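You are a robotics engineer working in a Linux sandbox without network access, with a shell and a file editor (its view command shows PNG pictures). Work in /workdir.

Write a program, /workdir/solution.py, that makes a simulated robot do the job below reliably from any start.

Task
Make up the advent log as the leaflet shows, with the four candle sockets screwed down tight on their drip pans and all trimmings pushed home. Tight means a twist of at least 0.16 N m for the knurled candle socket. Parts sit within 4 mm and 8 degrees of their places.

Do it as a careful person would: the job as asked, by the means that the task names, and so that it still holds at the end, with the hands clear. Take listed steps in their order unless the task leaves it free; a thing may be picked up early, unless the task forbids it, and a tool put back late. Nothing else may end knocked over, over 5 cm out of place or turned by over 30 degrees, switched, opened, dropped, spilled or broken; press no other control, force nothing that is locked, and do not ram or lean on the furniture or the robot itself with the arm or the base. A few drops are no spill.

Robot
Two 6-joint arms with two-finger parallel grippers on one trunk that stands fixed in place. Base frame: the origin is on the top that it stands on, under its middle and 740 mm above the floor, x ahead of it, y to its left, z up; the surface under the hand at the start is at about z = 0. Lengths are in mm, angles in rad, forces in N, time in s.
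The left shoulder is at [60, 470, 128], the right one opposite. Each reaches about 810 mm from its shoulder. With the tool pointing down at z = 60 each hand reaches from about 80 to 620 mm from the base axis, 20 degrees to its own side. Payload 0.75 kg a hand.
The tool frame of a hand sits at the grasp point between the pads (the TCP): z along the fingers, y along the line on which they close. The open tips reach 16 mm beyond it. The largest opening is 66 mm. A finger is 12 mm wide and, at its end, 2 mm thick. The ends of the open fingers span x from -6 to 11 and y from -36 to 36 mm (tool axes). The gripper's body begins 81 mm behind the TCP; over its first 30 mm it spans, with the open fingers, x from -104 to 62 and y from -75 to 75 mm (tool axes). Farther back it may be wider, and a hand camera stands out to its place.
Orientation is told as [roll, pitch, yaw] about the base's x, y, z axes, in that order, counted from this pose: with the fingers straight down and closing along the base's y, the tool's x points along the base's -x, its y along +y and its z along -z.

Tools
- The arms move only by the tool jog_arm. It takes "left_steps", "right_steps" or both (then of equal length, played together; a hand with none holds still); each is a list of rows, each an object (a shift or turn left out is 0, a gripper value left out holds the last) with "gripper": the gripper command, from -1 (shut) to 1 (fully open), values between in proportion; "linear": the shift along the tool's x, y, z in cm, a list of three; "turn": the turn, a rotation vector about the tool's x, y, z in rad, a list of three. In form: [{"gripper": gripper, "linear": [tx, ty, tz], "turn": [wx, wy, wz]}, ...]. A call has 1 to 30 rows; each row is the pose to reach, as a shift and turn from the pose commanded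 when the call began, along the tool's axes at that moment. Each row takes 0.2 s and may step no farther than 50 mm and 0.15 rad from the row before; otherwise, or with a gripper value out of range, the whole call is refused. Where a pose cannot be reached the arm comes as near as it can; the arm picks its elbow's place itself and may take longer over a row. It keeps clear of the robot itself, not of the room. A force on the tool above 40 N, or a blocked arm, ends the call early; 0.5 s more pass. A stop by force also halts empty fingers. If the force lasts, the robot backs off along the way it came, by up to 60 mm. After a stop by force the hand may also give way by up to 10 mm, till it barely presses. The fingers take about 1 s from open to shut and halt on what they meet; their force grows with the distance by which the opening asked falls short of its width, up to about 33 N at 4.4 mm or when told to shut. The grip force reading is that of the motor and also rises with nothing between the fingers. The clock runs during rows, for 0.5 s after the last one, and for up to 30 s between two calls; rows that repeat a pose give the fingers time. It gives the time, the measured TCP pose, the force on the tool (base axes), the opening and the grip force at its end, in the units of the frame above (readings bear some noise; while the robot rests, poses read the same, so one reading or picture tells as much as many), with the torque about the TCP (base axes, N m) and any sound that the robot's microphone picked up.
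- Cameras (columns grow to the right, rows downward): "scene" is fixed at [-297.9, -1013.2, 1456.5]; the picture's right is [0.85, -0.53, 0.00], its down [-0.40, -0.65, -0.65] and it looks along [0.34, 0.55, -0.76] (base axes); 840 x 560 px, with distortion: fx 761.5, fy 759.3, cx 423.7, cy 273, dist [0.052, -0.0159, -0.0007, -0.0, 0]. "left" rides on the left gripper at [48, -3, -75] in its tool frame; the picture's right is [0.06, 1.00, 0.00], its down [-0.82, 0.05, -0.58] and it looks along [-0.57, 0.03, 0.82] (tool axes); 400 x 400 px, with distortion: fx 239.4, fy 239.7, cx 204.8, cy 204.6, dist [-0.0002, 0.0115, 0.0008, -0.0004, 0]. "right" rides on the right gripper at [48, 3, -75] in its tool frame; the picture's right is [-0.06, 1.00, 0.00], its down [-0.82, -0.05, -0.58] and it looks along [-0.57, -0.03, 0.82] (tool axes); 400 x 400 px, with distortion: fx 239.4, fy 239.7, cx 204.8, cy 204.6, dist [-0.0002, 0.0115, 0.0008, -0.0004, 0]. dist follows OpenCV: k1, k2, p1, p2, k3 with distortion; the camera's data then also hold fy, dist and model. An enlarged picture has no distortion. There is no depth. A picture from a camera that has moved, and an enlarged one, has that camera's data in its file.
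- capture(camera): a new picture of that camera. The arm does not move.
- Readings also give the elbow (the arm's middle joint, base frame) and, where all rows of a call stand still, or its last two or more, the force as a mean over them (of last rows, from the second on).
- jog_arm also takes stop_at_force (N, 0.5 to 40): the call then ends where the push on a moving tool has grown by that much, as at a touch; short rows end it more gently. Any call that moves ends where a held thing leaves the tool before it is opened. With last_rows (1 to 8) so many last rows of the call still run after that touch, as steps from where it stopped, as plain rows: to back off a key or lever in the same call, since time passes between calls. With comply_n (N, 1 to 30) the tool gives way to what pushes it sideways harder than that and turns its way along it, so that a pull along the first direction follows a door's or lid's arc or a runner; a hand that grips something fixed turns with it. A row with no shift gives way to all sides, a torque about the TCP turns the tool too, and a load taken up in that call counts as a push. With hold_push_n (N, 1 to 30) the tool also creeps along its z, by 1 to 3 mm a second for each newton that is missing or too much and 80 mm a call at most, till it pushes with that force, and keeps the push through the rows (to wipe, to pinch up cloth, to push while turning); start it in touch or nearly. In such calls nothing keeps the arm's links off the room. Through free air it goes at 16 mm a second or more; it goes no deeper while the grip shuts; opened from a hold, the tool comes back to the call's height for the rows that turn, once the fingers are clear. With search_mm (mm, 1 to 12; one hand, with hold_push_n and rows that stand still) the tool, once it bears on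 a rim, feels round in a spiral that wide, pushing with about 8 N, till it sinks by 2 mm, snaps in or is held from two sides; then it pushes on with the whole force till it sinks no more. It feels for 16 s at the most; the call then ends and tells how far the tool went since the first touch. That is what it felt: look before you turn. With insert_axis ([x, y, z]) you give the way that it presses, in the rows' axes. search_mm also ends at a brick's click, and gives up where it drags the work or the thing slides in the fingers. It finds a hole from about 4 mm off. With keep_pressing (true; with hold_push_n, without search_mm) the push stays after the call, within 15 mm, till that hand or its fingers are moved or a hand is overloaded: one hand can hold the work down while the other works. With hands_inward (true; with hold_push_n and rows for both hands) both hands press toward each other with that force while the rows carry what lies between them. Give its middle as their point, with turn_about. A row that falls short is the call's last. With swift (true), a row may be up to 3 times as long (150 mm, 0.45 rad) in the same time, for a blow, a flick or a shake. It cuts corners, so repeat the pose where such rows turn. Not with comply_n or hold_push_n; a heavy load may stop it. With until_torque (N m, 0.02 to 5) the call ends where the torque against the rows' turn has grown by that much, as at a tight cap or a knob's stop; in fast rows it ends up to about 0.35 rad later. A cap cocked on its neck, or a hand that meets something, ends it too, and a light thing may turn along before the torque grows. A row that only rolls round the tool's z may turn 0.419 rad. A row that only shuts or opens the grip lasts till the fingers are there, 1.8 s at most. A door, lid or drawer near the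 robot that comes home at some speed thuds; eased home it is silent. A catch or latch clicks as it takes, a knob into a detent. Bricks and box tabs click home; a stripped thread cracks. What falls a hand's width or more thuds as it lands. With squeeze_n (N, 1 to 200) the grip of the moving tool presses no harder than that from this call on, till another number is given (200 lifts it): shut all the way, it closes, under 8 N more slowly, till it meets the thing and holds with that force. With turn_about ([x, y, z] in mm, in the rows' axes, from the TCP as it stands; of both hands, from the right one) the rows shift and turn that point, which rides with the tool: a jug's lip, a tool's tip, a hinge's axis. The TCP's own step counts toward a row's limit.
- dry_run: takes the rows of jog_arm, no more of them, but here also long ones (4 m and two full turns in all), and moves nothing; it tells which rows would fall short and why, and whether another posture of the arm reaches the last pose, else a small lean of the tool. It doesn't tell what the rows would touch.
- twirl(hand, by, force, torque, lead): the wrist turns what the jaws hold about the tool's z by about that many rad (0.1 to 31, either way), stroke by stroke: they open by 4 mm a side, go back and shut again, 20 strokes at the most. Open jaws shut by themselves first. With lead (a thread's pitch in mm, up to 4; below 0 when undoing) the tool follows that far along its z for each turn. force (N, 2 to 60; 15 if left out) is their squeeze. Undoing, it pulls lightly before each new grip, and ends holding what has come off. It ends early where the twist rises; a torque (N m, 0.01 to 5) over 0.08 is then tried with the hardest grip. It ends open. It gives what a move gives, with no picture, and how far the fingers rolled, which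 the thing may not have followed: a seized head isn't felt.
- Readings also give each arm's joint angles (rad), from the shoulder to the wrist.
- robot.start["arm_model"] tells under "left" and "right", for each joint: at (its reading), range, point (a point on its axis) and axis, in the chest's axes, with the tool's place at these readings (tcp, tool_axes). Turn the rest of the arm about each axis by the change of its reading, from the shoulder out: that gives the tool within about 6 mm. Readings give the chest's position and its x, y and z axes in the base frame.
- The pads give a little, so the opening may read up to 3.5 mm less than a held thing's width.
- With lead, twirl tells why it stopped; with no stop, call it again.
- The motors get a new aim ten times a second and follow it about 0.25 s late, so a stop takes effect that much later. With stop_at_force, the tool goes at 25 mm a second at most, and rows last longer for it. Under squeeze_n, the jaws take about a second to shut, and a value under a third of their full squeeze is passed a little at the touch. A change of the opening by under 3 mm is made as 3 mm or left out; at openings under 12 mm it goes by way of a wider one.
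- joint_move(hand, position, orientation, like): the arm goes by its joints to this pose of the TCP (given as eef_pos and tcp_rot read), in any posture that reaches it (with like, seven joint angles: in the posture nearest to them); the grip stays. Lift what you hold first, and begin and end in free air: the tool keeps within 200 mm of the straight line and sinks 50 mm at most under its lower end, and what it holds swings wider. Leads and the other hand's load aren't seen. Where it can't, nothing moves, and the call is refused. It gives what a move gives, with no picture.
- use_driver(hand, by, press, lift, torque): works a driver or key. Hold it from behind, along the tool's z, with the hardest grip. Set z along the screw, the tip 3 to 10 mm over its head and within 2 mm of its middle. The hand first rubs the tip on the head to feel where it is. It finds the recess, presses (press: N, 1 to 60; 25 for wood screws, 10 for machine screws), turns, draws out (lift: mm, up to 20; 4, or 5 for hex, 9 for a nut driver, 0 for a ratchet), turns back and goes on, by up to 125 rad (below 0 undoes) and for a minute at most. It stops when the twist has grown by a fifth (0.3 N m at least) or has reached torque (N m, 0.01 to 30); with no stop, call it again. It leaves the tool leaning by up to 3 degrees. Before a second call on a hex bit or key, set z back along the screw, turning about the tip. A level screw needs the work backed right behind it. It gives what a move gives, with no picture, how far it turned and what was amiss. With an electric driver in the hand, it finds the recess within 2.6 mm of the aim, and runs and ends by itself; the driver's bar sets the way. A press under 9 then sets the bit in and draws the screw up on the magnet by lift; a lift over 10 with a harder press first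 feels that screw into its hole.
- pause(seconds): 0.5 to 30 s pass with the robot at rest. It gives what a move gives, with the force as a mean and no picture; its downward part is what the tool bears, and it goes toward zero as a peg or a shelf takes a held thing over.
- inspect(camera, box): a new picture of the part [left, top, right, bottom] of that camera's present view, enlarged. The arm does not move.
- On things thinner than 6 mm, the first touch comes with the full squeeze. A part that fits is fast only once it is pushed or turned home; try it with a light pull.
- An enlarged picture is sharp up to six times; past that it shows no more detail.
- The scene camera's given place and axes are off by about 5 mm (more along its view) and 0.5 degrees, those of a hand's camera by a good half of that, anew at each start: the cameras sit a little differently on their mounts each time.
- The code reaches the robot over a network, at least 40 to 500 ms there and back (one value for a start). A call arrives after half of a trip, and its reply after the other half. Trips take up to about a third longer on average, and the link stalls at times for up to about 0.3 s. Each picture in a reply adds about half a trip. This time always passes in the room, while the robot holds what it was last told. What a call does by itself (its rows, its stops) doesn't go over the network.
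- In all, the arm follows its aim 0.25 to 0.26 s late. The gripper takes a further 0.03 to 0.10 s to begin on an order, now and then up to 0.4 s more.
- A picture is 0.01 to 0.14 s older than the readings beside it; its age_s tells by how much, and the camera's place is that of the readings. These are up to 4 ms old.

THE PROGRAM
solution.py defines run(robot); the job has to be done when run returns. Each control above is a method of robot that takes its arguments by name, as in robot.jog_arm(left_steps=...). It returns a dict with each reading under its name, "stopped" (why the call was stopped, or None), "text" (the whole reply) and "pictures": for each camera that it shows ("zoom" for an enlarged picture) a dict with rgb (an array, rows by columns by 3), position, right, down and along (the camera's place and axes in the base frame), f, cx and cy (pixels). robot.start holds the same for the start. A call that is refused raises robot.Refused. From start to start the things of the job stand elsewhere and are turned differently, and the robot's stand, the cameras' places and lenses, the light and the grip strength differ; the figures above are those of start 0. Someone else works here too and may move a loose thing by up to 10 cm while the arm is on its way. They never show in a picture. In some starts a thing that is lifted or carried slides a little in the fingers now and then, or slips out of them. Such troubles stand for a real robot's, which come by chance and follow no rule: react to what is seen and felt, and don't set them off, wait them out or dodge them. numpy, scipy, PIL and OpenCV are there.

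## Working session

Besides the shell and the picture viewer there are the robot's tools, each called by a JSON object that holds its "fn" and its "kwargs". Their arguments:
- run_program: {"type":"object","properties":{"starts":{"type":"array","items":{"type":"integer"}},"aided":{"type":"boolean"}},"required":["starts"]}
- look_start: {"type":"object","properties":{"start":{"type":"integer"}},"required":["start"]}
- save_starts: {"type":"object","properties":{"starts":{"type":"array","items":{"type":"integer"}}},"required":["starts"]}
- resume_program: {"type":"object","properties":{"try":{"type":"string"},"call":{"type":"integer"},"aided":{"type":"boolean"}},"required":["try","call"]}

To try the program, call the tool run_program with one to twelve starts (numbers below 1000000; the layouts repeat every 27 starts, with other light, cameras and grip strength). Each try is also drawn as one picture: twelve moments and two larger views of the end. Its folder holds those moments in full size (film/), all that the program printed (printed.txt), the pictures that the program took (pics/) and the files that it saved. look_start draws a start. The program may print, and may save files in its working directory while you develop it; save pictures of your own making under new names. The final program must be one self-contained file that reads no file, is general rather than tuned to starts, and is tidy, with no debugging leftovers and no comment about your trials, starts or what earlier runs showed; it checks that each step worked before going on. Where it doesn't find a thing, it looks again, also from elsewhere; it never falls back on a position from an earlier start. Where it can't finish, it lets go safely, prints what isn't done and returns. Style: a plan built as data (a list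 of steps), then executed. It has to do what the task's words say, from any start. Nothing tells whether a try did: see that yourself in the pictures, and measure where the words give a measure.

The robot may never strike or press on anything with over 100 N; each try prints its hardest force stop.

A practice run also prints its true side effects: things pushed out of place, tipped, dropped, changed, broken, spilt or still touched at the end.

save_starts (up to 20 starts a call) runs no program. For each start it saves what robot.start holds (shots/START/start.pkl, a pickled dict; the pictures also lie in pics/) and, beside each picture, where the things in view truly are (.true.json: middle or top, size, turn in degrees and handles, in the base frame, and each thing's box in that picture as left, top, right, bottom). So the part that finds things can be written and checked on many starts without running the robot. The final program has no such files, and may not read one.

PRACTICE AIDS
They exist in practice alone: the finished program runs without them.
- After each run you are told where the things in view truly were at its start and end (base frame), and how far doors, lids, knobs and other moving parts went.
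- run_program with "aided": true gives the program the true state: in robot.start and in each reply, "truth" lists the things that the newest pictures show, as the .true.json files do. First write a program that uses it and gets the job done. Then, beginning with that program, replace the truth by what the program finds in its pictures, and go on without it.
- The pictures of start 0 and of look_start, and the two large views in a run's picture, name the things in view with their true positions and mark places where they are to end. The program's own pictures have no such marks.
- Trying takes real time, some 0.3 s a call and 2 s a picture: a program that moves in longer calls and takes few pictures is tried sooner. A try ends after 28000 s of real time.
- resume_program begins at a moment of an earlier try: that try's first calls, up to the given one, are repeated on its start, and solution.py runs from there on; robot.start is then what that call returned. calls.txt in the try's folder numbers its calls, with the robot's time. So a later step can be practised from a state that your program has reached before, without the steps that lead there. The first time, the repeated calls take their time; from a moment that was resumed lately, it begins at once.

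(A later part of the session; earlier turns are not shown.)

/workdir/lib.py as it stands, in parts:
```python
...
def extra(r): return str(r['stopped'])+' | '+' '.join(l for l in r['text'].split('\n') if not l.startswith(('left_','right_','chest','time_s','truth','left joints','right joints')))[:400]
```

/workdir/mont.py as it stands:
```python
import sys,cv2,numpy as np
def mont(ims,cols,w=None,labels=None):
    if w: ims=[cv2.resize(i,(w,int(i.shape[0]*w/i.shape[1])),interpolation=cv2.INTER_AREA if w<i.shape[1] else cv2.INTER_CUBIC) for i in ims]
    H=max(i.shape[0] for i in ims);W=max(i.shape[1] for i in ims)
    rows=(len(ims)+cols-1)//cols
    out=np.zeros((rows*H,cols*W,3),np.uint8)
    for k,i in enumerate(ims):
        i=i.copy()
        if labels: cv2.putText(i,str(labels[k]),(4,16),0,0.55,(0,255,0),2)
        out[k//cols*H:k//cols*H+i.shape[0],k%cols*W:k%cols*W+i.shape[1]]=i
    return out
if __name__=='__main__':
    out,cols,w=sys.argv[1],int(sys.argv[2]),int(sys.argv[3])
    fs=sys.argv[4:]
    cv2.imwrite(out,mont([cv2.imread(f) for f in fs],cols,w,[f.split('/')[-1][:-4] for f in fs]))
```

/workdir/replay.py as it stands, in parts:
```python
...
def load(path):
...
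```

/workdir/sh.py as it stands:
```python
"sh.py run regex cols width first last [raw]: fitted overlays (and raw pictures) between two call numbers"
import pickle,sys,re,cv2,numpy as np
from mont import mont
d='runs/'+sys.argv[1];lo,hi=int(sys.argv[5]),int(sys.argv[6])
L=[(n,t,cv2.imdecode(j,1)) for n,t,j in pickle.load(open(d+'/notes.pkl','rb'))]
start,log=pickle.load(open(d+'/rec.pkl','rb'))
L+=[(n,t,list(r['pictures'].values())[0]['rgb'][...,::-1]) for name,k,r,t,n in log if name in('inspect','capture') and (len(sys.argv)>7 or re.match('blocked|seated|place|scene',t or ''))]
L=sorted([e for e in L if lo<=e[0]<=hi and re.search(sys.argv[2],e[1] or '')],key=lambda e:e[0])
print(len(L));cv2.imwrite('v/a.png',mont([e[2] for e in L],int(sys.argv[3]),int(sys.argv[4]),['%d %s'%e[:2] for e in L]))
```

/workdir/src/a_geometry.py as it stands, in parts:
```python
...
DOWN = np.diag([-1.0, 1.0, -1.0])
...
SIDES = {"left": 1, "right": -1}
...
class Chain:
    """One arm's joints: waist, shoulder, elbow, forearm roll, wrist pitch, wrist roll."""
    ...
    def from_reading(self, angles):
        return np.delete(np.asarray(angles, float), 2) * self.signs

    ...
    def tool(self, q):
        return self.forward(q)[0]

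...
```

View /workdir/v/a.png

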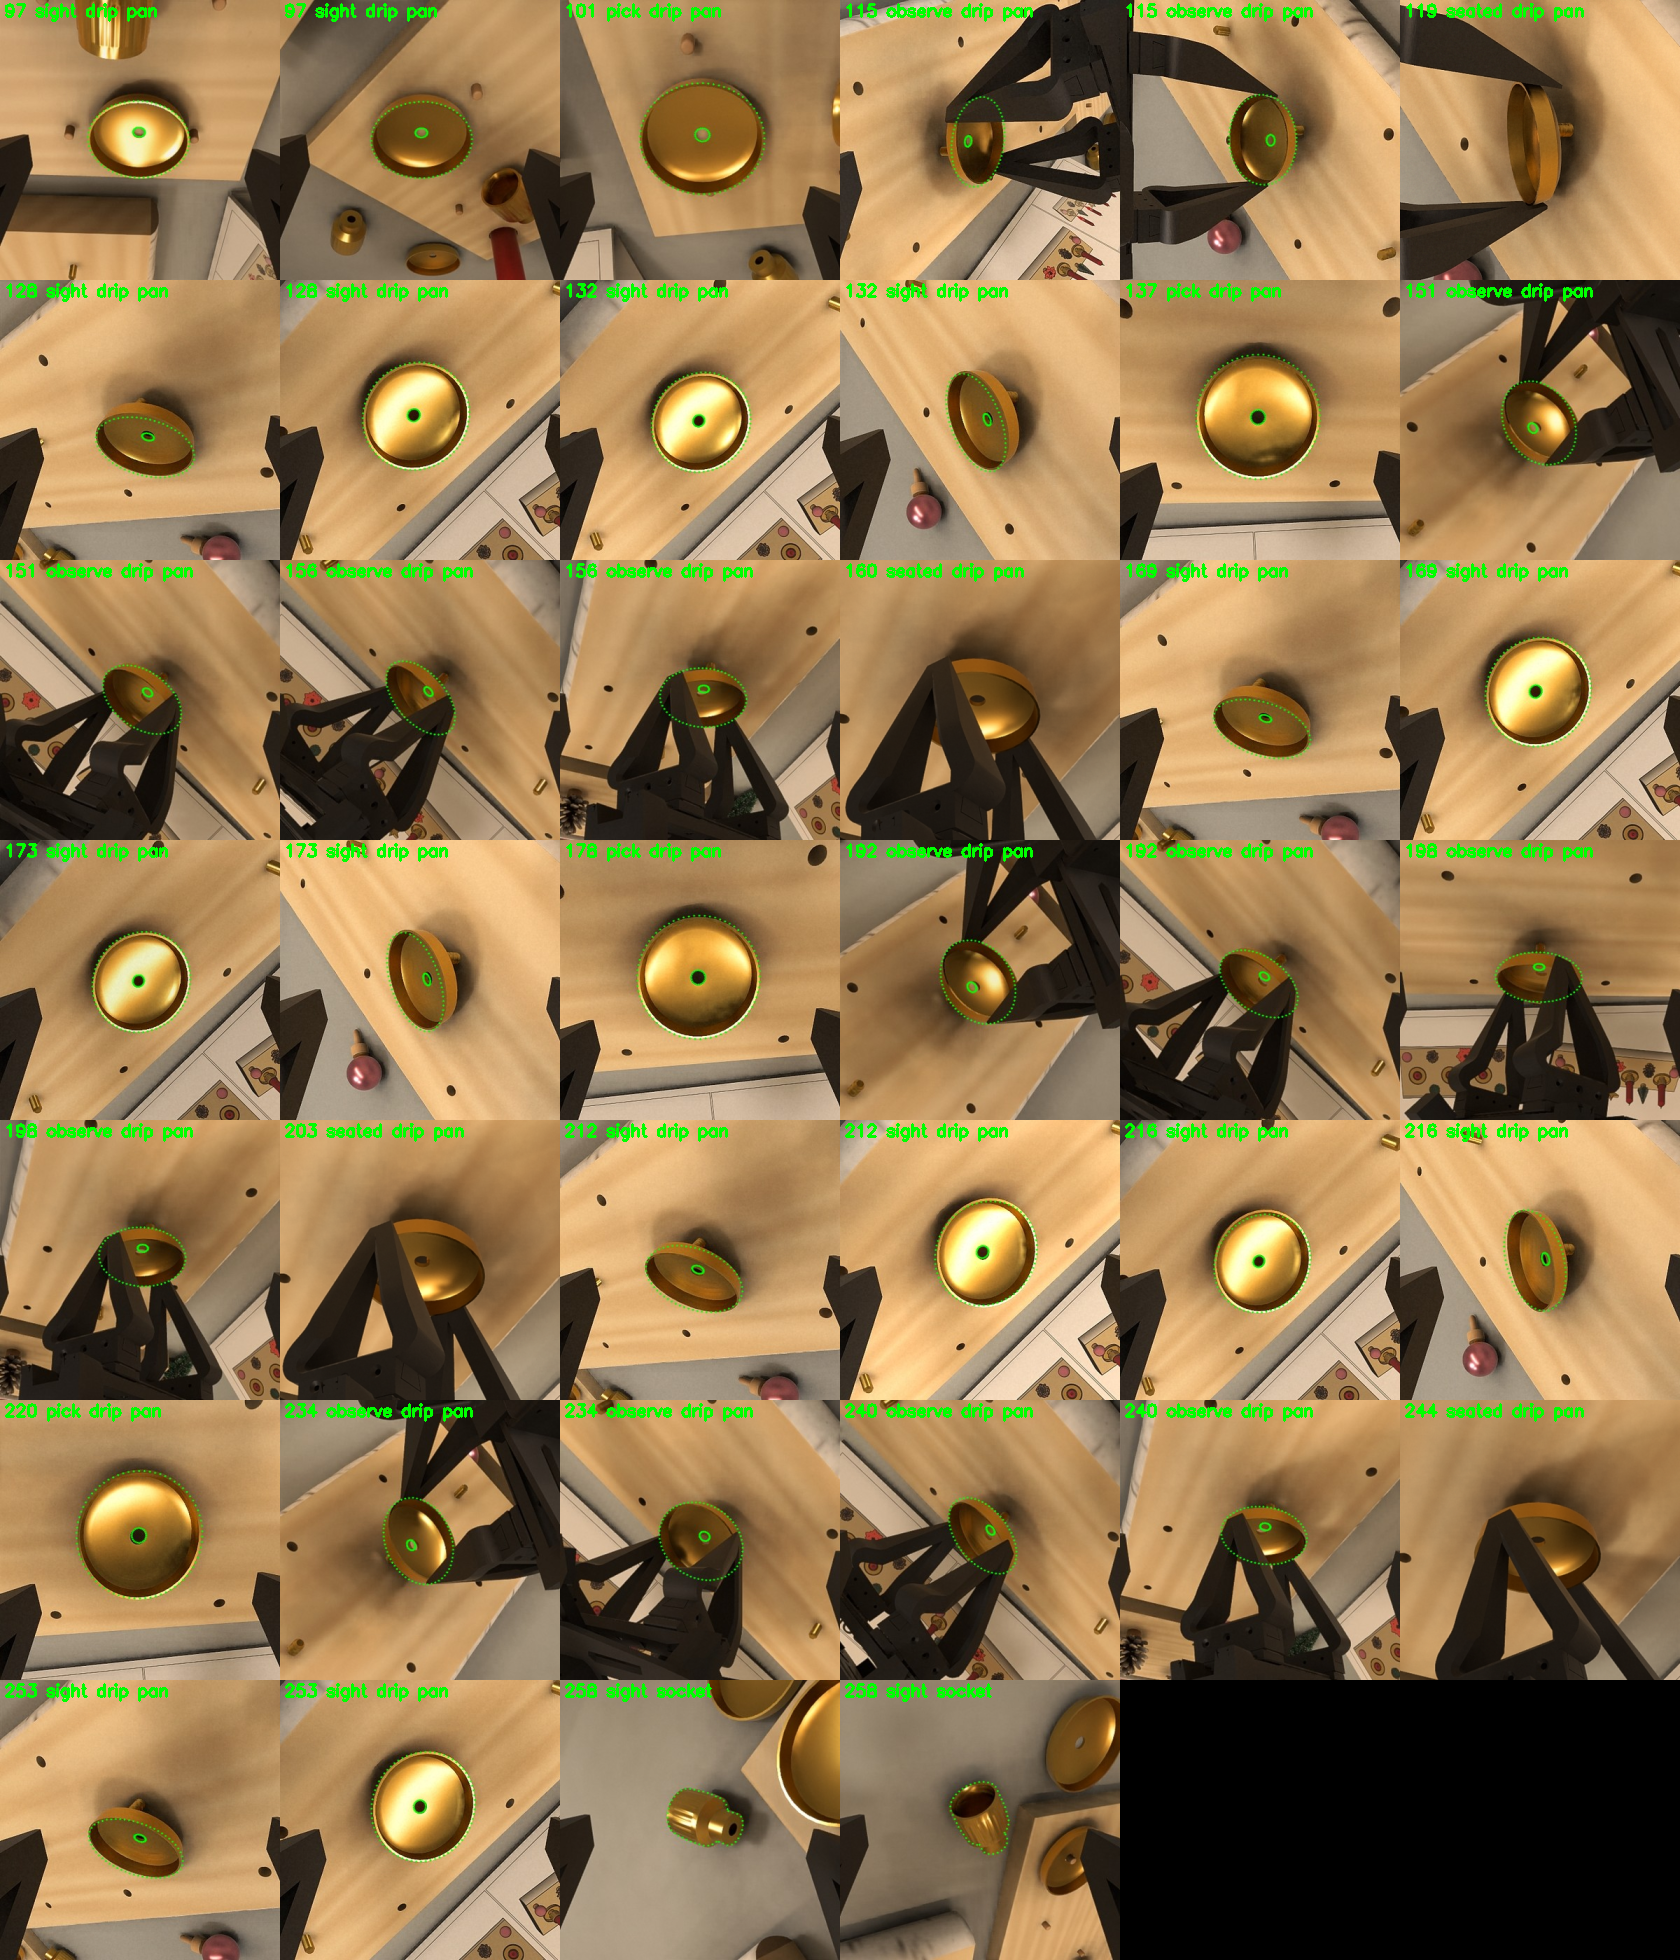

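```bash
cd /workdir; grep -v 'found\| reg \|pre \|lifted' runs/013_start9/log.txt | cut -c1-230 | head -100; grep ' reg ' runs/013_start0/log.txt | head -8 | cut -c1-200
```

```text
23 32s left cal 9 [ 0.  -0.2  0.   1.7  1.6 -1.5] [ 1.2 -0.1  2.5]
44 61s right cal 9 [ 0.5 -0.2  0.1 -1.1 -0.2  0.3] [ 3.7  3.6 -4.9]
92 109s log [374.3  11.4  36.2] 0.3500087463714428 [(array([359.8, 342.3,  -0. ]), np.float64(0.18)), (array([ 363.5, -310.3,   -0. ]), np.float64(0.2)), (array([527.6,  12.3,   0. ]), np.float64(0.21))]
92 109s JOB drip pan 0 -50
96 143s  sight drip pan [358.8 269.7  15.8] t0 q0.40 -> drip pan [360.  267.8  23.6] t0 q0.45
96 143s  hop left pitch -15 w 54 cost 0.6 [374.7 -38.6  36.3] 0.0 final
104 153s   grip miss [-0.6  0.7 -1.5] gap 53.0 of 54.0 F [-0.7  0.1  0.6]
114 167s   observe drip pan [375.8 -40.9  68.1] t7 q0.42 foot change [ 0.7 -0.4 -1. ] axis change 7.1
115 169s   over [-3.9 -0.7 -4.6]
116 172s   over [1.6 0.8 1.6]
117 174s   over [-1.2 -1.4  2.8]
118 176s   over [ 0.   0.2 -0.5]
119 178s   probe [0. 0. 0.] [ 0.7  0.5 -5.3] F [ 0.3 -2.   7.2] gap 52.5
120 180s   down [ 0.8 -2.  -9.6] F [ 3.9 -5.7  7.2]
130 195s  sight drip pan [374.7 -38.6  42.3] t0 q0.45 -> drip pan [370.7 -31.   46.9] t16 q0.35
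130 195s  home? [-2.3  7.2  4.9] tilt 16.2
134 199s  sight drip pan [370.7 -31.   45.9] t16 q0.35 -> drip pan [370.4 -30.6  47.9] t15 q0.32
134 199s  hop right pitch 0 w 54 cost 0.6 [374.7 -38.6  36.3] 0.0 final
142 211s   grip miss [ 0.5  0.4 -1.6] gap 52.8 of 54.0 F [ 1.   2.5 -0.1]
151 223s   observe drip pan [377.6 -36.7  62.8] t16 q0.34 foot change [ 3.   1.1 -5.7] axis change 16.0
157 230s   observe drip pan [375.5 -40.1  58.9] t1 q0.29 foot change [ 0.1 -0.4 -1. ] axis change 0.9
158 233s   over [-0.3  0.   0.3]
159 234s   probe [0. 0. 0.] [-0.5  0.5 -5. ] F [ 7.1  7.1 10. ] gap 51.5
160 237s   down [  0.    1.1 -13. ] F [3.5 4.1 8.6]
170 252s  sight drip pan [374.7 -38.6  42.3] t0 q0.32 -> drip pan [378.  -37.9  50. ] t25 q0.38
170 252s  home? [5.9 1.2 8.3] tilt 24.8
174 256s  sight drip pan [378.  -37.9  49. ] t25 q0.38 -> drip pan [378.  -37.9  49.3] t22 q0.35
174 256s  hop right pitch 0 w 54 cost 0.6 [374.7 -38.6  36.3] 0.0 final
183 270s   grip miss [0.4 0.8 0.9] gap 3.0 of 54.0 F [ 3.  -5.8  2.9]
183 270s  TROUBLE the fingers missed the drip pan
189 277s  sight drip pan [378.  -37.9  48.3] t22 q0.35 -> drip pan [381.1 -25.4  40.5] t10 q0.33
189 277s  hop right pitch -15 w 54 cost 0.6 [374.7 -38.6  36.3] 0.0 final
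197 289s   grip miss [0.  0.4 3.1] gap 52.8 of 54.0 F [1.1 1.  0. ]
207 302s   observe drip pan [375.5 -36.3  75. ] t5 q0.32 foot change [-0.6  0.3  5.2] axis change 5.6
213 309s   observe drip pan [375.8 -38.   59.3] t11 q0.26 foot change [1.1 1.4 0.2] axis change 10.7
220 316s   observe drip pan [371.1 -48.   64.3] t2 q0.37 foot change [-1.7 -9.7  1.2] axis change 2.3
222 320s   over [-0.6  1.5  3.3]
223 322s   over [0.8 1.1 4.1]
224 325s   over [-0.5  0.4  2.6]
225 327s   probe [0. 0. 0.] [-0.   2.2 -1.1] F [-1.3 -0.7  9.7] gap 51.5
227 329s   over [-0.6  0.2  3.5]
228 331s   probe [0. 0. 0.] [ 0.1  1.5 -1.7] F [-1.4 -1.2 10.4] gap 51.5
230 334s   over [1.3 0.7 3.5]
231 337s   over [ 0.3 -0.3  3.1]
232 339s   probe [0. 0. 0.] [-0. -0. -2.] F [-2.4 -1.9 10.8] gap 51.5
234 342s   over [0.  0.4 1.5]
235 344s   probe [1.2 0.  0. ] [ 1.4  0.8 -1.7] F [-0.6 -0.7 11. ] gap 51.5
237 346s   over [ 1.5 -1.3  2.7]
238 349s   over [-1.6 -2.4  1.4]
239 351s   over [-0.4  0.2  3. ]
240 353s   probe [0.6 1.  0. ] [ 0.9  2.3 -1.8] F [-2.1 -2.9 10.8] gap 51.5
242 356s   over [ 0.2 -0.4  2.4]
243 358s   probe [-0.6  1.   0. ] [-0.1  2.4 -2.3] F [ 0.3 -0.2 10.9] gap 51.5
245 361s   over [-0.3  0.9  2.6]
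246 363s   over [ 0.6 -0.4  2.7]
247 366s   over [ 0.8 -0.5  1.9]
248 368s   over [ 0.7 -0.1  2.3]
249 370s   probe [-1.2  0.   0. ] [ 0.5  1.1 -2.8] F [-0.6 -0.3 11.5] gap 51.5
251 373s   over [-1.2  0.5  1.7]
252 375s   over [-0.2  0.5  2.4]
253 377s   probe [-0.6 -1.   0. ] [ 0.4  0.1 -3. ] F [0.  0.5 7.9] gap 51.5
254 379s   down [ 0.1  1.4 -8. ] F [-0.7  0.1  9. ]
264 395s  sight drip pan [374.7 -38.6  42.3] t0 q0.33 -> drip pan [372.8 -37.6  49.6] t23 q0.47
264 395s  home? [-0.5  2.9  7.8] tilt 23.0
264 395s FAILED it would not go in place
264 395s JOB socket 0 -50
269 404s  sight socket [489.5 111.8  14.1] t93 q0.26 -> socket [489.8 110.8  13.2] t88 q0.51
269 404s  hop left pitch -82 w 27 cost 1.4 [320.5 -13.9  36. ] 0.0 
277 416s   grip miss [ 1.1 -0.7  1.8] gap 26.5 of 27.4 F [-1.1  1.4  0.1]
287 428s  sight socket [467.  132.1 323.2] t91 q0.51 -> socket [468.9 131.5 324.8] t0 q-0.23
287 428s  TROUBLE the left arm finds no place to look from
294 440s  sight socket [ 638.6 -350.4   -6. ] t0 q0.18 -> socket [ 638.2 -349.8   -3.7] t12 q0.16
307 455s  sight socket [ 635.6 -350.3   -1.8] t20 q0.21 -> socket [ 641.3 -350.5   -3.4] t17 q0.15
315 463s FAILED it would not go in place
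315 463s JOB candle 0 -50
320 471s  sight candle [393.  414.8  65.7] t0 q0.28 -> candle [393.7 413.6  64.8] t0 q0.52
320 471s  hop left pitch -15 w 21 cost 0.4 [374.6 -38.6  52.3] 0.0 final
328 483s   grip miss [0.6 0.1 0.4] gap 19.5 of 21.0 F [-0.6  1.  -0.1]
339 498s   observe candle [375.9 -50.7 135.5] t5 q0.43 foot change [-0.8 -8.1 -6.4] axis change 4.7
346 506s   observe candle [373.3 -37.  137.4] t4 q0.39 foot change [ 2.   0.6 -1.5] axis change 3.4
347 509s   over [1.4 0.4 4.7]
348 511s   over [-0.6 -0.9  1.5]
349 513s   over [0.8 1.6 1.8]
350 516s   over [1.1 0.9 4.7]
351 518s   probe [0. 0. 0.] [-0.6 -1.3 -3.3] F [  9.4 -13.6   1.8] gap 19.5
352 523s   pushed [ -0.2 -23.6 -29.4] F [ 2.9 -8.1 23.6] None 
363 538s  sight candle [374.6 -38.6 107.3] t0 q0.52 -> candle [374.6 -38.6 107.3] t0 q-0.24
367 541s  sight candle [374.6 -38.6 107.3] t0 q0.52 -> candle [374.6 -38.6 107.3] t0 q-0.24
367 541s  TROUBLE the right arm finds no place to look from
374 550s  sight candle [325.3 414.4  64.2] t0 q0.32 -> candle [325.9 414.   64.9] t0 q0.47
374 550s  hop left pitch -15 w 21 cost 0.5 [374.6 -38.6  52.3] 0.0 final
382 561s   grip miss [-0.6 -0.  -0.1] gap 19.5 of 21.0 F [ 2.1 -0.1 -0.2]
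393 576s   observe candle [374.3 -48.6 131.9] t4 q0.42 foot change [-0.6 -7.5 -6.3] axis change 4.1
399 583s   observe candle [374.9 -38.5 136.1] t2 q0.44 foot change [-0.7  1.3 -1.1] axis change 1.9
400 585s   over [-1.1  0.7  1.4]
401 588s   over [1.2 0.6 1.7]
402 590s   over [0.1 0.8 4.3]
403 592s   over [1.7 0.4 2.4]
404 594s   probe [0. 0. 0.] [ 0.9  0.4 -4.8] F [ 1.2 -2.1  3.1] gap 19.5
405 599s   pushed [  8.3 -24.8 -30.4] F [ 5.1 -9.9 27.7] None 
115 204s    reg right [-0.4  0.5] [[-0.3, 0.2], [-0.2, 0.2], [-0.5, 0.8], [-0.6, 1.4]]
115 204s    reg right [ 0.  -0.7] [[-0.6, -0.2], [0.4, -0.9], [0.2, -0.9]]
151 266s    reg left [-0.4 -0.2] [[0.0, 0.2], [-0.5, -0.3], [-0.6, -0.3]]
151 266s    reg left [-0.1  0.3] [[0.1, 0.1], [-0.2, 0.5], [-0.3, 0.2]]
156 273s    reg left [-0.6  0.3] [[-0.5, 0.5], [-0.6, 0.2]]
156 273s    reg left [-0.2  0.2] [[-0.7, 0.3], [-0.5, 0.2], [0.3, 0.2]]
192 335s    reg left [-0.3  0.2] [[0.3, 0.4], [-0.6, 0.1], [-0.6, 0.2]]
192 335s    reg left [-0.2 -0.2] [[0.1, -0.3], [-0.3, -0.0], [-0.3, -0.3]]
```

```bash
cd /workdir; cat > k3.py <<'E'
from replay import *
ims=[];lab=[]
for run,ns in(('013_start0',(119,160,203,244)),('013_start9',(121,161,226,229,241,255))):
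    start,log=pickle.load(open('runs/'+run+'/rec.pkl','rb'))
    for name,k,r,t,n in log:
        if name=='inspect' and n in ns: ims.append(r['pictures']['zoom']['rgb'][70:330,70:330,::-1]);lab.append('%d %s'%(n,t))
cv2.imwrite('v/a.png',mont(ims,5,330,lab))
E
python3 k3.py; grep -n 'REFUSED\|Trace' runs/013*/log.txt | cut -c1-300; sed -n '/^268 /,/^288 /p' runs/013_start0/log.txt | cut -c1-200; grep -n 'joint_move' runs/013_start0/calls.txt | sed -n 1,2p | cut -c1-300; sed -n 268,272p runs/013_start0/calls.txt | cut -c1-200
```

```text
runs/013_start0/log.txt:94:270 468s REFUSED joint_move it found no way there; nothing moved
runs/013_start0/log.txt:103:300 514s REFUSED joint_move it found no way there; nothing moved
runs/013_start0/log.txt:134:434 734s REFUSED joint_move it found no way there; nothing moved
runs/013_start9/log.txt:107:281 421s REFUSED joint_move it found no way there; nothing moved
268 466s   lifted [-0.5 -1.2 25.3] gap 26.9 F [ 0.4  1.2 -6.3]
270 468s REFUSED joint_move it found no way there; nothing moved
270 468s  TROUBLE the left arm refused joint_move: it found no way there; nothing moved
276 478s  sight socket [224.8 214.4  75.6] t90 q0.49 -> socket [216.2 223.7  66.2] t17 q0.02
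284 490s  found socket [223.3 211.7  15.1] t98 q0.30
288 495s  sight socket [223.3 211.7  15.1] t98 q0.30 -> socket [223.3 212.2  13.5] t91 q0.52
1:1 1.9 s joint_move
2:2 4.4 s joint_move
268 466.8 s jog_arm
269 468.6 s jog_arm
270 470.4 s jog_arm
271 472.4 s jog_arm
272 475.1 s joint_move
```

View /workdir/v/a.png

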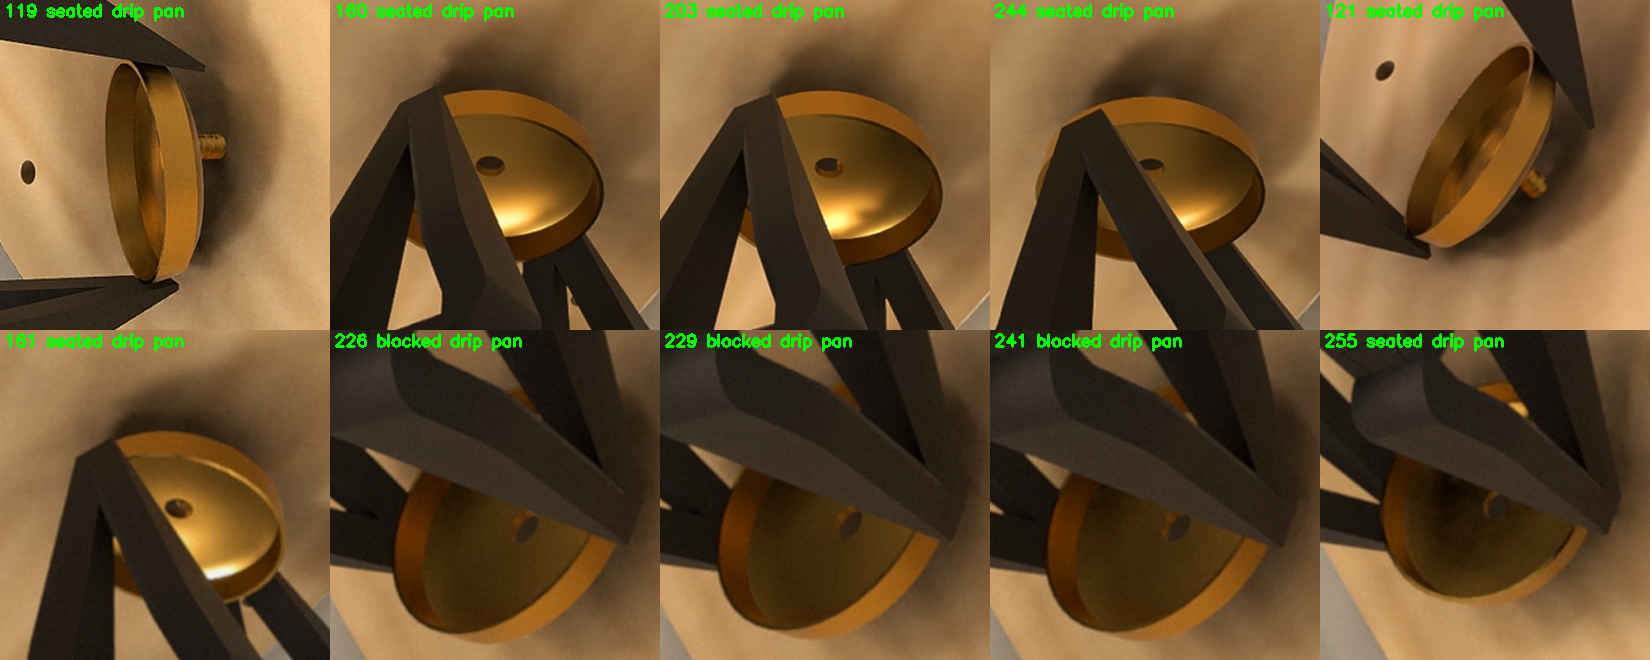

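```bash
cd /workdir; cat > k4.py <<'E'
from replay import *
for run in('013_start0','013_start9'):
    start,log=pickle.load(open('runs/'+run+'/rec.pkl','rb'));C={n:Chain(n,start) for n in SIDES};last=start
    for name,k,r,t,n in log:
        if isinstance(r,str):
            c=C[k['hand']];a=c.from_reading(last[k['hand']+'_joint angles']);b=c.from_reading(k['like']);T=c.tool(a+np.linspace(0,1,6)[:,None]*(b-a))
            print(n,np.degrees(a).round(),np.degrees(b).round(),T[:,:3,3].round().tolist(),k['orientation'])
        elif 'time_s' in r: last=r
E
python3 k4.py
```

```text
270 [ -87.   16.  121.   48.   85. -145.] [-67.  23.  80.  14.  49. 148.] [[220.0, 218.0, 78.0], [224.0, 173.0, 65.0], [234.0, 122.0, 64.0], [251.0, 68.0, 76.0], [276.0, 14.0, 104.0], [308.0, -32.0, 147.0]] [0.04994520147046422, 0.5389544548181386, 2.427761605838014]
300 [ -87.   17.  120.   48.   86. -146.] [-67.  23.  79.  13.  50. 148.] [[220.0, 215.0, 78.0], [225.0, 172.0, 64.0], [234.0, 122.0, 62.0], [251.0, 68.0, 74.0], [276.0, 15.0, 102.0], [309.0, -32.0, 145.0]] [0.05266552981757533, 0.5264490920010929, 2.4310031878744893]
434 [  34.    7.  120. -103.  -33.   83.] [ 66.  41.  48. -33.  97. -79.] [[382.0, -129.0, 124.0], [477.0, -87.0, 167.0], [525.0, -70.0, 197.0], [520.0, -63.0, 198.0], [465.0, -52.0, 178.0], [370.0, -39.0, 158.0]] [-0.03670848635907076, 0.5852608692402006, 2.4715709367178333]
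281 [-42.  21.  44.   4.  87.  98.] [-65.  17. 123. -15. -47.  10.] [[460.0, 128.0, 338.0], [459.0, 47.0, 288.0], [436.0, -11.0, 241.0], [401.0, -39.0, 202.0], [361.0, -34.0, 171.0], [320.0, 2.0, 154.0]] [-0.013466935447679185, -1.5023885633774186, -0.9273943141412947]
```

```bash
cd /workdir; for s in 0 9; do sed -n '/JOB pine/,$p' runs/013_start$s/log.txt | grep -v 'found\| reg ' | cut -c1-200 | head -42; done; grep -h -A1 'pushed' runs/008_start{2,13}/log.txt | grep 'search\|sank\|felt\|gave' | cut -c1-330; python3 sh.py 013_start9 cone 6 270 400 640
```

```text
438 741s JOB pine cone -50 100
444 749s  sight pine cone [ 331.7 -276.7   52.9] t0 q0.41 -> pine cone [ 332.  -275.8   51.7] t0 q0.34
444 749s  hop right pitch 22 w 35 cost 0.5 [328.4 109.2  17.8] 0.0 final
448 756s   pre [ 0.  -0.6  0.2] q 0.42 bias 0.0
452 763s   grip miss [-0.6  1.3  0.3] gap 35.7 of 35.0 F [ 3.6  2.8 -0.5]
453 765s   lifted [ 0.3  0.2 26.2] gap 35.7 F [-0.6  0.3 -6.2]
463 782s   observe pine cone [330.6 112.3  97.6] t9 q0.17 foot change [-1.9  1.   4.4] axis change 8.8
471 795s   observe pine cone [322.4 111.4  81.2] t8 q0.20 foot change [ 1.1  0.3 -2.2] axis change 8.5
477 804s   observe pine cone [328.1 110.2  92.1] t1 q0.19 foot change [0.3 0.3 0.2] axis change 1.1
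478 807s   over [ 0.3 -0.9 -0.7]
479 810s   over [ 0.6 -0.6  4.6]
480 812s   over [-1.1  0.3  4.8]
481 815s   over [0.2 0.5 4.1]
482 817s   probe [0. 0. 0.] [ 0.   0.2 -4.8] F [-0.1 -0.5  3.4] gap 35.7
483 823s   pushed [  2.3  15.1 -24.6] F [ -1.  -10.   28.4] None 
494 840s  sight pine cone [328.4 109.2  63.8] t0 q0.34 -> pine cone [327.2 109.9  63.7] t0 q0.37
494 840s  home? [-1.2  0.7 -0.1] tilt 0.0
422 620s JOB pine cone -50 100
427 625s  sight pine cone [ 328.4 -274.3   52.1] t0 q0.44 -> pine cone [ 329.4 -274.8   51.7] t0 q0.38
427 625s  hop right pitch 22 w 35 cost 0.6 [323.8 111.1  17.8] 0.0 final
432 632s   pre [ 0.6  0.4 -0.3] q 0.43 bias 0.0
436 637s   grip miss [1.3 0.2 0.5] gap 35.0 of 35.0 F [-0.4  0.1  0.9]
437 640s   lifted [ 0.7  0.9 26.1] gap 35.0 F [-1.3 -0.2 -5.5]
446 653s   observe pine cone [324.6 110.8 100.5] t9 q0.09 foot change [ 4.7 -7.6  5. ] axis change 9.1
451 659s   observe pine cone [325.6 111.2  89.2] t5 q0.07 foot change [4.3 3.5 0.8] axis change 5.0
456 663s   observe pine cone [322.  109.9  92.4] t7 q0.14 foot change [-5.1 -3.1  1.1] axis change 6.3
458 667s   over [-0.6 -0.5  5.8]
459 669s   over [0.1 1.7 5.3]
460 672s   over [0.2 1.5 5.2]
461 675s   over [0.  0.1 5.2]
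462 677s   probe [0. 0. 0.] [1.1 4.3 4.8] F [ 5.1  8.7 12.3] gap 35.0
464 680s   over [0.6 1.6 4. ]
465 683s   over [0.3 0.4 4. ]
466 685s   probe [0. 0. 0.] [1.4 2.8 3.4] F [-1.  -1.9 10. ] gap 34.8
468 688s   over [ 1.  -0.4  3.5]
469 690s   over [ 0.5 -0.2  3. ]
470 692s   probe [0. 0. 0.] [1.7 3.5 2.6] F [ 3.6  6.4 11.7] gap 34.8
472 695s   over [-0.9  0.3  2.1]
473 698s   over [-1.1 -1.1  1.7]
474 701s   over [-1.3 -1.3  1.8]
475 704s   over [0.8 0.7 1.8]
476 706s   probe [1.2 0.  0. ] [ 2.9  4.4 -0.3] F [ 7.1 15.3 10.6] gap 34.8
478 709s   over [ 0.4 -1.2  2. ]
479 712s   over [ 0.7 -1.7  1.7]
480 714s   over [-0.3  1.   0.2]
481 717s   over [-0.9  0.4  2.3]
482 719s   probe [0.6 1.  0. ] [ 0.1  2.9 -0.8] F [-1.2 -0.3  5.8] gap 34.8
484 722s   over [ 0.2 -0.2  2.9]
485 724s   probe [-0.6  1.   0. ] [ 0.3  2.  -1.8] F [2.  2.1 5.9] gap 34.8
487 728s   over [-1.7 -0.5  3. ]
488 730s   over [-0.3  0.8  2.8]
489 733s   over [-0.   0.6  2.4]
490 735s   probe [-1.2  0.   0. ] [-0.9  3.  -3.7] F [ 4.9 10.   7.5] gap 34.8
491 740s   pushed [  3.2  16.1 -20.3] F [-4.1 -7.4 31.3] None 
502 755s  sight pine cone [323.8 111.1  63.8] t0 q0.38 -> pine cone [324.6 114.3  64.5] t0 q-0.15
505 758s  sight pine cone [323.8 111.1  63.8] t0 q0.38 -> pine cone [325.8 121.   60.9] t0 q-0.11
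517 773s  sight pine cone [322.2 135.7  56.4] t0 q0.29 -> pine cone [324.1 138.3  53.7] t92 q0.25
517 773s  hop left pitch 30 w 35 cost 0.8 [323.8 111.1  17.8] 0.0 final
522 780s   pre [ 0.2  4.5 -0.4] q 0.17 bias -0.0
pushed | tcp [373.14  56.08  55.8 ] F [ 2.5 -2.3  1. ] gap 0.0 grip 5.4 t 128.0 stopped in row 10 (left hand): it sank and bears again, or is held from two sides; the commanded pose is now the measured one the left tool went since the first touch: [-1.9, -1.6, -8.2] stopped in row 10 (left hand): it sank and bears again, or is h
pushed | tcp [ 334.12 -174.46   51.35] F [-0.4 -1.7  3. ] gap 25.6 grip 15.4 t 175.6 stopped in row 10 (right hand): it sank and bears again, or is held from two sides; the commanded pose is now the measured one the right tool went since the first touch: [9.2, -7.2, -33.3] stopped in row 10 (right hand): it sank and bears again,
pushed | tcp [324.33 -89.54  51.13] F [2.4 2.9 3.3] gap 27.0 grip 16.7 t 250.2 stopped in row 10 (right hand): it sank and bears again, or is held from two sides; the commanded pose is now the measured one the right tool went since the first touch: [-1.9, 1.9, -25.6] stopped in row 10 (right hand): it sank and bears again, or is
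pushed | tcp [377.99  55.45  57.7 ] F [ 2.4 -2.   1.4] gap 51.7 grip 12.3 t 122.0 stopped in row 10 (left hand): it sank and bears again, or is held from two sides; the commanded pose is now the measured one the left tool went since the first touch: [0.6, -0.7, -6.6] stopped in row 10 (left hand): it sank and bears again, or is 
pushed | tcp [ 330.94 -164.32   74.81] F [-4.  -4.5 -1.6] gap 29.6 grip 19.3 t 166.8 stopped in row 10 (right hand): it sank and bears again, or is held from two sides; the commanded pose is now the measured one the right tool went since the first touch: [2.7, 6.4, -8.4] stopped in row 10 (right hand): it sank and bears again, o
pushed | tcp [333.18 -90.17  60.97] F [1.6 1.5 3.1] gap 33.1 grip 19.2 t 243.6 stopped in row 10 (right hand): it sank and bears again, or is held from two sides; the commanded pose is now the measured one the right tool went since the first touch: [4.2, 4.1, -15.9] stopped in row 10 (right hand): it sank and bears again, or is 
48
```

```bash
cd /workdir; python3 sh.py 013_start9 cone 6 270 440 492; cp v/a.png v/b.png; python3 sh.py 013_start0 cone 6 270 450 492; python3 -c "
import cv2,numpy as np
cv2.imwrite('/workdir/v/a.png',np.vstack([cv2.imread('/workdir/v/b.png'),cv2.imread('/workdir/v/a.png')]))"
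```

```text
13
7
```

View /workdir/v/a.png

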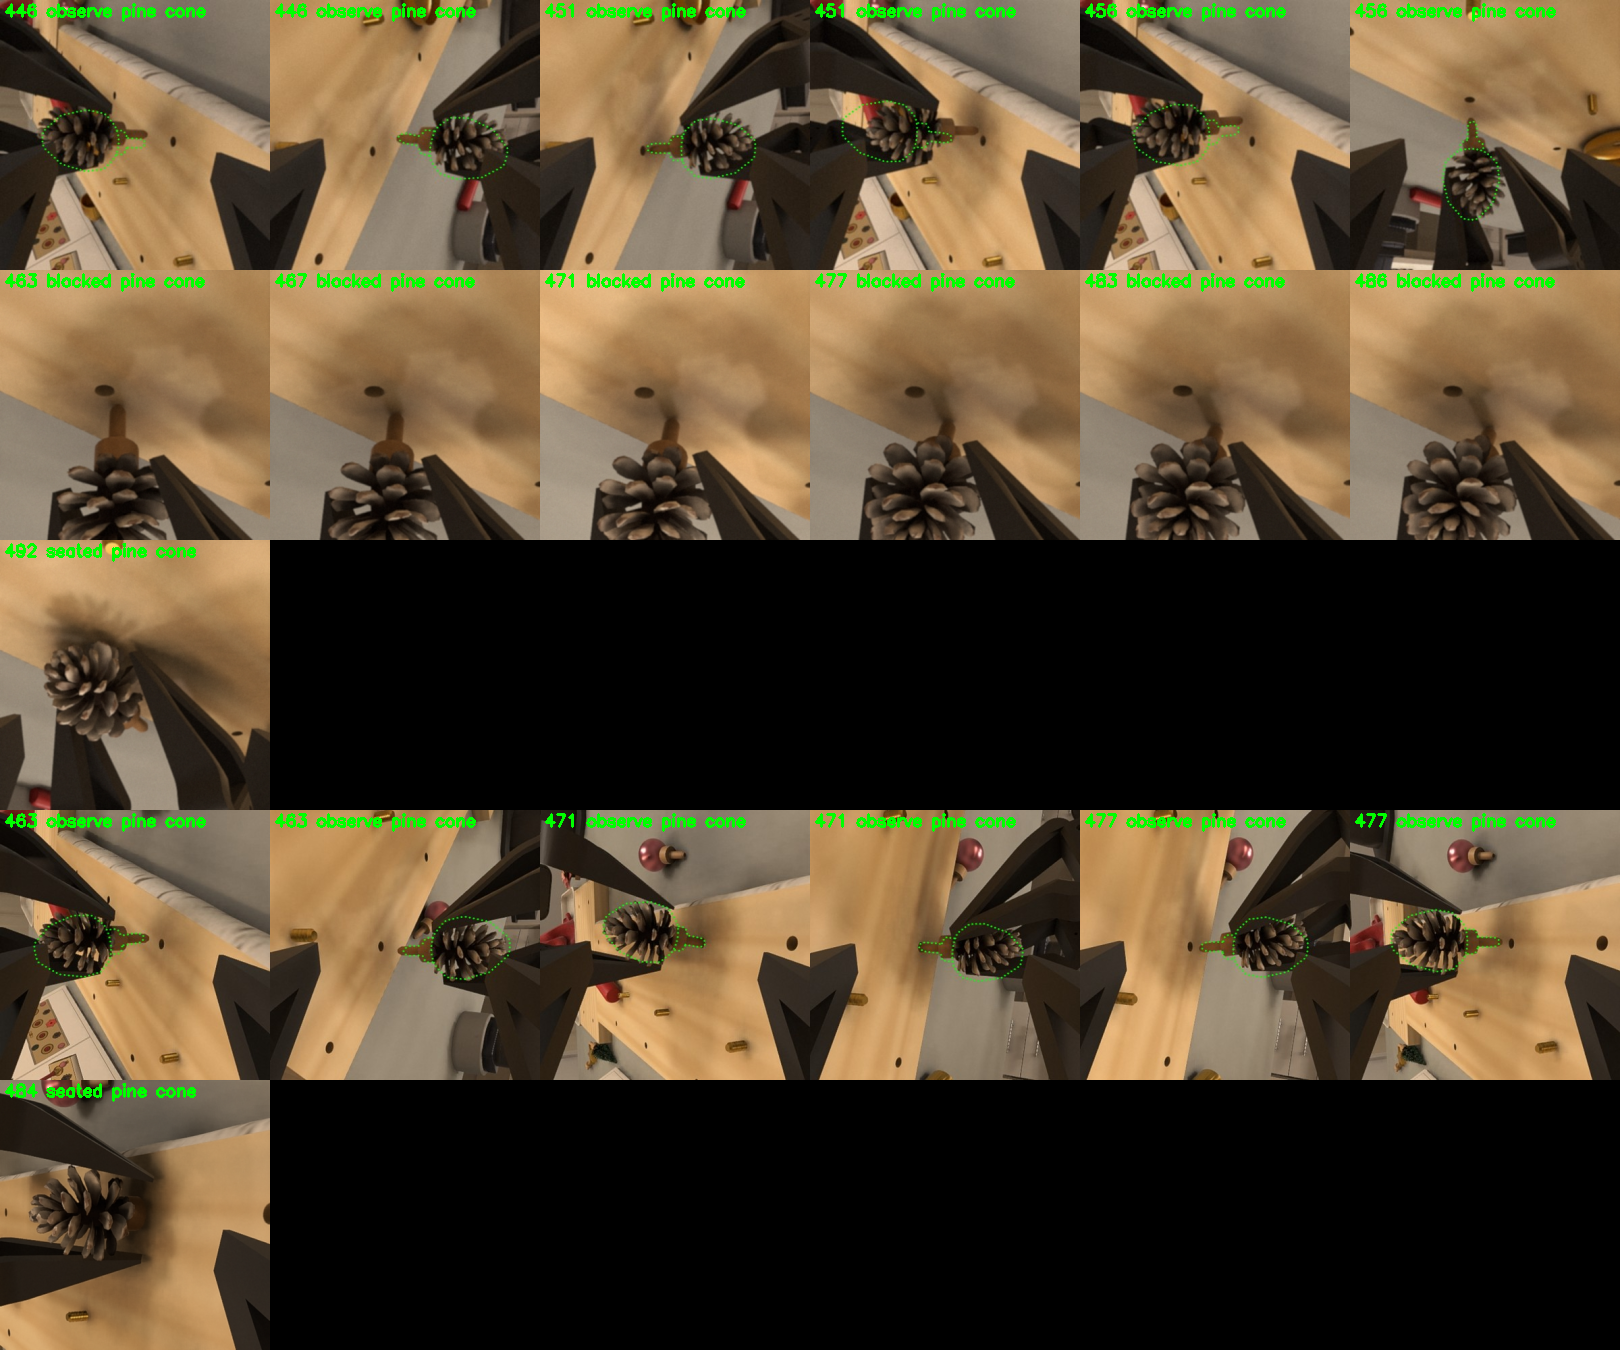

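```bash
cd /workdir; cat > k4.py <<'E'
from replay import *
for run,ns in(('013_start0',(342,343,482,483,485,486)),('013_start9',(351,352,490,491))):
    start,log=pickle.load(open('runs/'+run+'/rec.pkl','rb'))
    for name,k,r,t,n in log:
        if n in ns:
            h='left' if 'left_steps' in k else 'right';R=Rotation.from_euler('xyz',r[h+'_tcp_rot']).as_matrix()@DOWN
            print(n,r[h+'_eef_pos'],R[:,2],r[h+'_wrist_force'],r[h+'_ft_torque'],r[h+'_finger_gap'],np.array(k.get('insert_axis',0)),extra(r)[:200])
    print([ (n,r['stopped']) for name,k,r,t,n in log if not isinstance(r,str) and r['stopped']])
E
python3 k4.py
```

```text
342 [375.7, -33.0, 115.6] [ 0.1  -0.38 -0.92] [0.7, 0.6, 2.9] [0.28, 0.07, -0.03] 19.6 0 None | 
343 [377.4, -50.0, 92.0] [ 0.15 -0.47 -0.87] [5.3, -10.3, 24.8] [0.21, -0.13, -0.15] 20.3 [-0.4   0.01  0.92] None | 
482 [331.0, 95.9, 74.8] [ 0.05  0.5  -0.86] [-0.1, -0.5, 3.4] [-0.22, 0.05, 0.04] 35.7 0 None | stops so far: 1, the hardest at 40 N
483 [333.7, 106.9, 54.1] [ 0.09  0.57 -0.82] [-1.0, -10.0, 28.4] [-0.13, 0.11, 0.06] 32.2 [-0.49  0.01  0.87] None | stops so far: 1, the hardest at 40 N
485 [334.0, 107.3, 54.1] [ 0.09  0.57 -0.81] [-2.9, -8.8, 28.5] [-0.09, -0.01, -0.04] 32.2 0 None | stops so far: 1, the hardest at 40 N
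486 [330.8, 109.9, 54.1] [ 0.09  0.58 -0.81] [-2.2, -5.9, 27.2] [-0.09, 0.08, 0.15] 48.3 0 None | stops so far: 1, the hardest at 40 N
[(346, 'stopped in row 1 (left hand): the force on the tool passed its limit at 40 N (the readings are from after the stop); the commanded pose is now the measured one')]
351 [377.8, -35.3, 135.1] [ 0.07 -0.33 -0.94] [9.4, -13.6, 1.8] [0.15, 0.1, -0.01] 19.5 0 None | 
352 [376.3, -51.2, 108.4] [ 0.11 -0.42 -0.9 ] [2.9, -8.1, 23.6] [0.3, 0.14, 0.01] 19.5 [0.31 0.03 0.95] None | 
490 [323.5, 107.2, 71.8] [ 0.05  0.51 -0.86] [4.9, 10.0, 7.5] [-0.24, 0.06, 0.03] 34.8 0 None | 
491 [326.9, 117.2, 54.4] [ 0.08  0.58 -0.81] [-4.1, -7.4, 31.3] [-0.35, -0.32, -0.09] 34.5 [-0.5   0.08  0.86] None | 
[(494, 'stopped in row 1 (right hand): the force on the tool passed its limit at 48 N (the readings are from after the stop); the commanded pose is now the measured one')]
```

```bash
cd /workdir; grep -E '^(339|346|393|446|451|456) ' runs/013_start9/log.txt | cut -c1-220;  grep -E '^(463|471|477) ' runs/013_start0/log.txt | cut -c1-220; python3 - <<'E'
from replay import *
start,log=pickle.load(open('runs/013_start9/rec.pkl','rb'))
for name,k,r,t,n in log:
    if 438<=n<=457: print(n,name,*((r['time_s'],r['right_eef_pos'],r['right_tcp_rot'],r['left_eef_pos'],r['stopped']) if 'time_s' in r else (r['pictures']['zoom']['age_s'],r['pictures']['zoom']['position'])))
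E
```

```text
339 498s    reg right [ 6.1 -4.5] [[6.4, -3.6], [5.5, -3.6], [5.9, -5.7]]
339 498s    reg right [-4.3 -7.7] [[-3.9, -7.0], [-3.9, -5.6], [-4.5, -8.1]]
339 498s   observe candle [375.9 -50.7 135.5] t5 q0.43 foot change [-0.8 -8.1 -6.4] axis change 4.7
346 506s    reg right [-5.4 -7. ] [[-4.8, -6.3], [-4.6, -4.7], [-5.7, -7.6]]
346 506s    reg right [ 6.1 -3.2] [[6.5, -3.2], [5.3, -3.2], [4.9, -3.4], [6.0, -5.9]]
346 506s   observe candle [373.3 -37.  137.4] t4 q0.39 foot change [ 2.   0.6 -1.5] axis change 3.4
393 576s    reg right [ 5.9 -4.6] [[6.3, -3.6], [5.5, -3.5], [5.6, -5.9]]
393 576s    reg right [-4.6 -7.7] [[-4.3, -7.1], [-4.3, -5.2], [-4.7, -8.2]]
393 576s   observe candle [374.3 -48.6 131.9] t4 q0.42 foot change [-0.6 -7.5 -6.3] axis change 4.1
446 653s    reg left [7.4 4.6] [[5.0, 3.6], [7.4, 4.6], [5.3, 7.5]]
446 653s    reg left [-4.   8.8] [[-4.0, 8.8]]
446 653s   observe pine cone [324.6 110.8 100.5] t9 q0.09 foot change [ 4.7 -7.6  5. ] axis change 9.1
451 659s    reg left [-3.9  8.9] [[-3.9, 8.9]]
451 659s    reg left [-8.2 -2.2] [[-8.2, -2.2], [2.1, -2.5], [7.4, 4.4], [5.0, 7.1]]
451 659s   observe pine cone [325.6 111.2  89.2] t5 q0.07 foot change [4.3 3.5 0.8] axis change 5.0
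456 663s    reg left [7.2 4.4] [[7.2, 4.4], [5.1, 7.3]]
456 663s    reg left [-8.  -4.1] [[-8.0, -4.1]]
456 663s   observe pine cone [322.  109.9  92.4] t7 q0.14 foot change [-5.1 -3.1  1.1] axis change 6.3
463 782s    reg left [ 0.2 -0.7] [[0.2, -0.8], [0.2, -0.2], [0.3, -0.2]]
463 782s    reg left [0.  0.1] [[0.0, 0.4], [0.0, 0.1], [-0.1, -0.3]]
463 782s   observe pine cone [330.6 112.3  97.6] t9 q0.17 foot change [-1.9  1.   4.4] axis change 8.8
471 795s    reg left [-0.1 -0.1] [[-0.1, -0.3], [-0.3, 0.2], [-0.1, 0.2]]
471 795s    reg left [-0.1 -0.1] [[-0.1, -0.1]]
471 795s   observe pine cone [322.4 111.4  81.2] t8 q0.20 foot change [ 1.1  0.3 -2.2] axis change 8.5
477 804s    reg left [ 0.2 -0.1] [[0.2, -0.0], [-0.1, -0.2]]
477 804s    reg left [-0.2 -0.5] [[-0.2, -0.6], [0.0, -0.4], [-0.3, 0.4], [0.0, 0.3]]
477 804s   observe pine cone [328.1 110.2  92.1] t1 q0.19 foot change [0.3 0.3 0.2] axis change 1.1
438 jog_arm 641.7 [335.3, -273.5, 117.7] [0.026, 0.391, 0.389] [253.8, 466.3, 302.2] None
439 joint_move 644.5 [303.1, 56.8, 379.6] [0.141, 0.812, -1.683] [254.0, 466.7, 302.4] None
440 joint_move 645.8 [324.8, 103.3, 115.7] [-0.017, 0.394, -1.771] [253.9, 466.7, 302.4] None
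441 jog_arm 646.9 [325.9, 103.7, 94.5] [-0.018, 0.392, -1.772] [253.9, 466.7, 302.5] None
442 jog_arm 647.7 [325.7, 103.2, 94.8] [-0.017, 0.391, -1.772] [253.9, 466.7, 302.5] None
443 joint_move 650.2 [325.8, 103.7, 95.5] [-0.018, 0.393, -1.771] [307.5, 222.6, 114.9] None
444 inspect 0.107 [260.6 286.7 153.5]
445 joint_move 653.2 [326.2, 103.8, 96.3] [-0.017, 0.394, -1.771] [399.4, 201.1, 115.8] None
446 inspect 0.087 [462.7 247.8 157. ]
447 jog_arm 655.3 [325.4, 105.2, 83.1] [-0.143, 0.504, -1.841] [399.8, 201.1, 115.9] None
448 jog_arm 656.0 [324.4, 104.8, 83.0] [-0.145, 0.497, -1.841] [399.7, 201.1, 115.9] None
449 inspect 0.094 [463.2 247.8 157.3]
450 joint_move 659.1 [324.9, 104.7, 83.9] [-0.143, 0.499, -1.841] [307.1, 222.3, 114.3] None
451 inspect 0.098 [260.5 286.7 152.8]
452 jog_arm 660.8 [322.6, 103.6, 87.1] [-0.182, 0.42, -1.872] [306.7, 222.4, 114.1] None
453 jog_arm 661.5 [321.7, 102.5, 86.7] [-0.183, 0.415, -1.873] [306.6, 222.4, 114.1] None
454 inspect 0.116 [260.  286.7 152.7]
455 joint_move 663.6 [322.1, 102.7, 87.6] [-0.183, 0.417, -1.873] [401.9, 181.4, 131.5] None
456 inspect 0.108 [461.2 243.1 156.5]
457 jog_arm 665.5 [325.0, 104.9, 81.4] [-0.118, 0.515, -1.899] [402.2, 181.3, 131.6] None
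```

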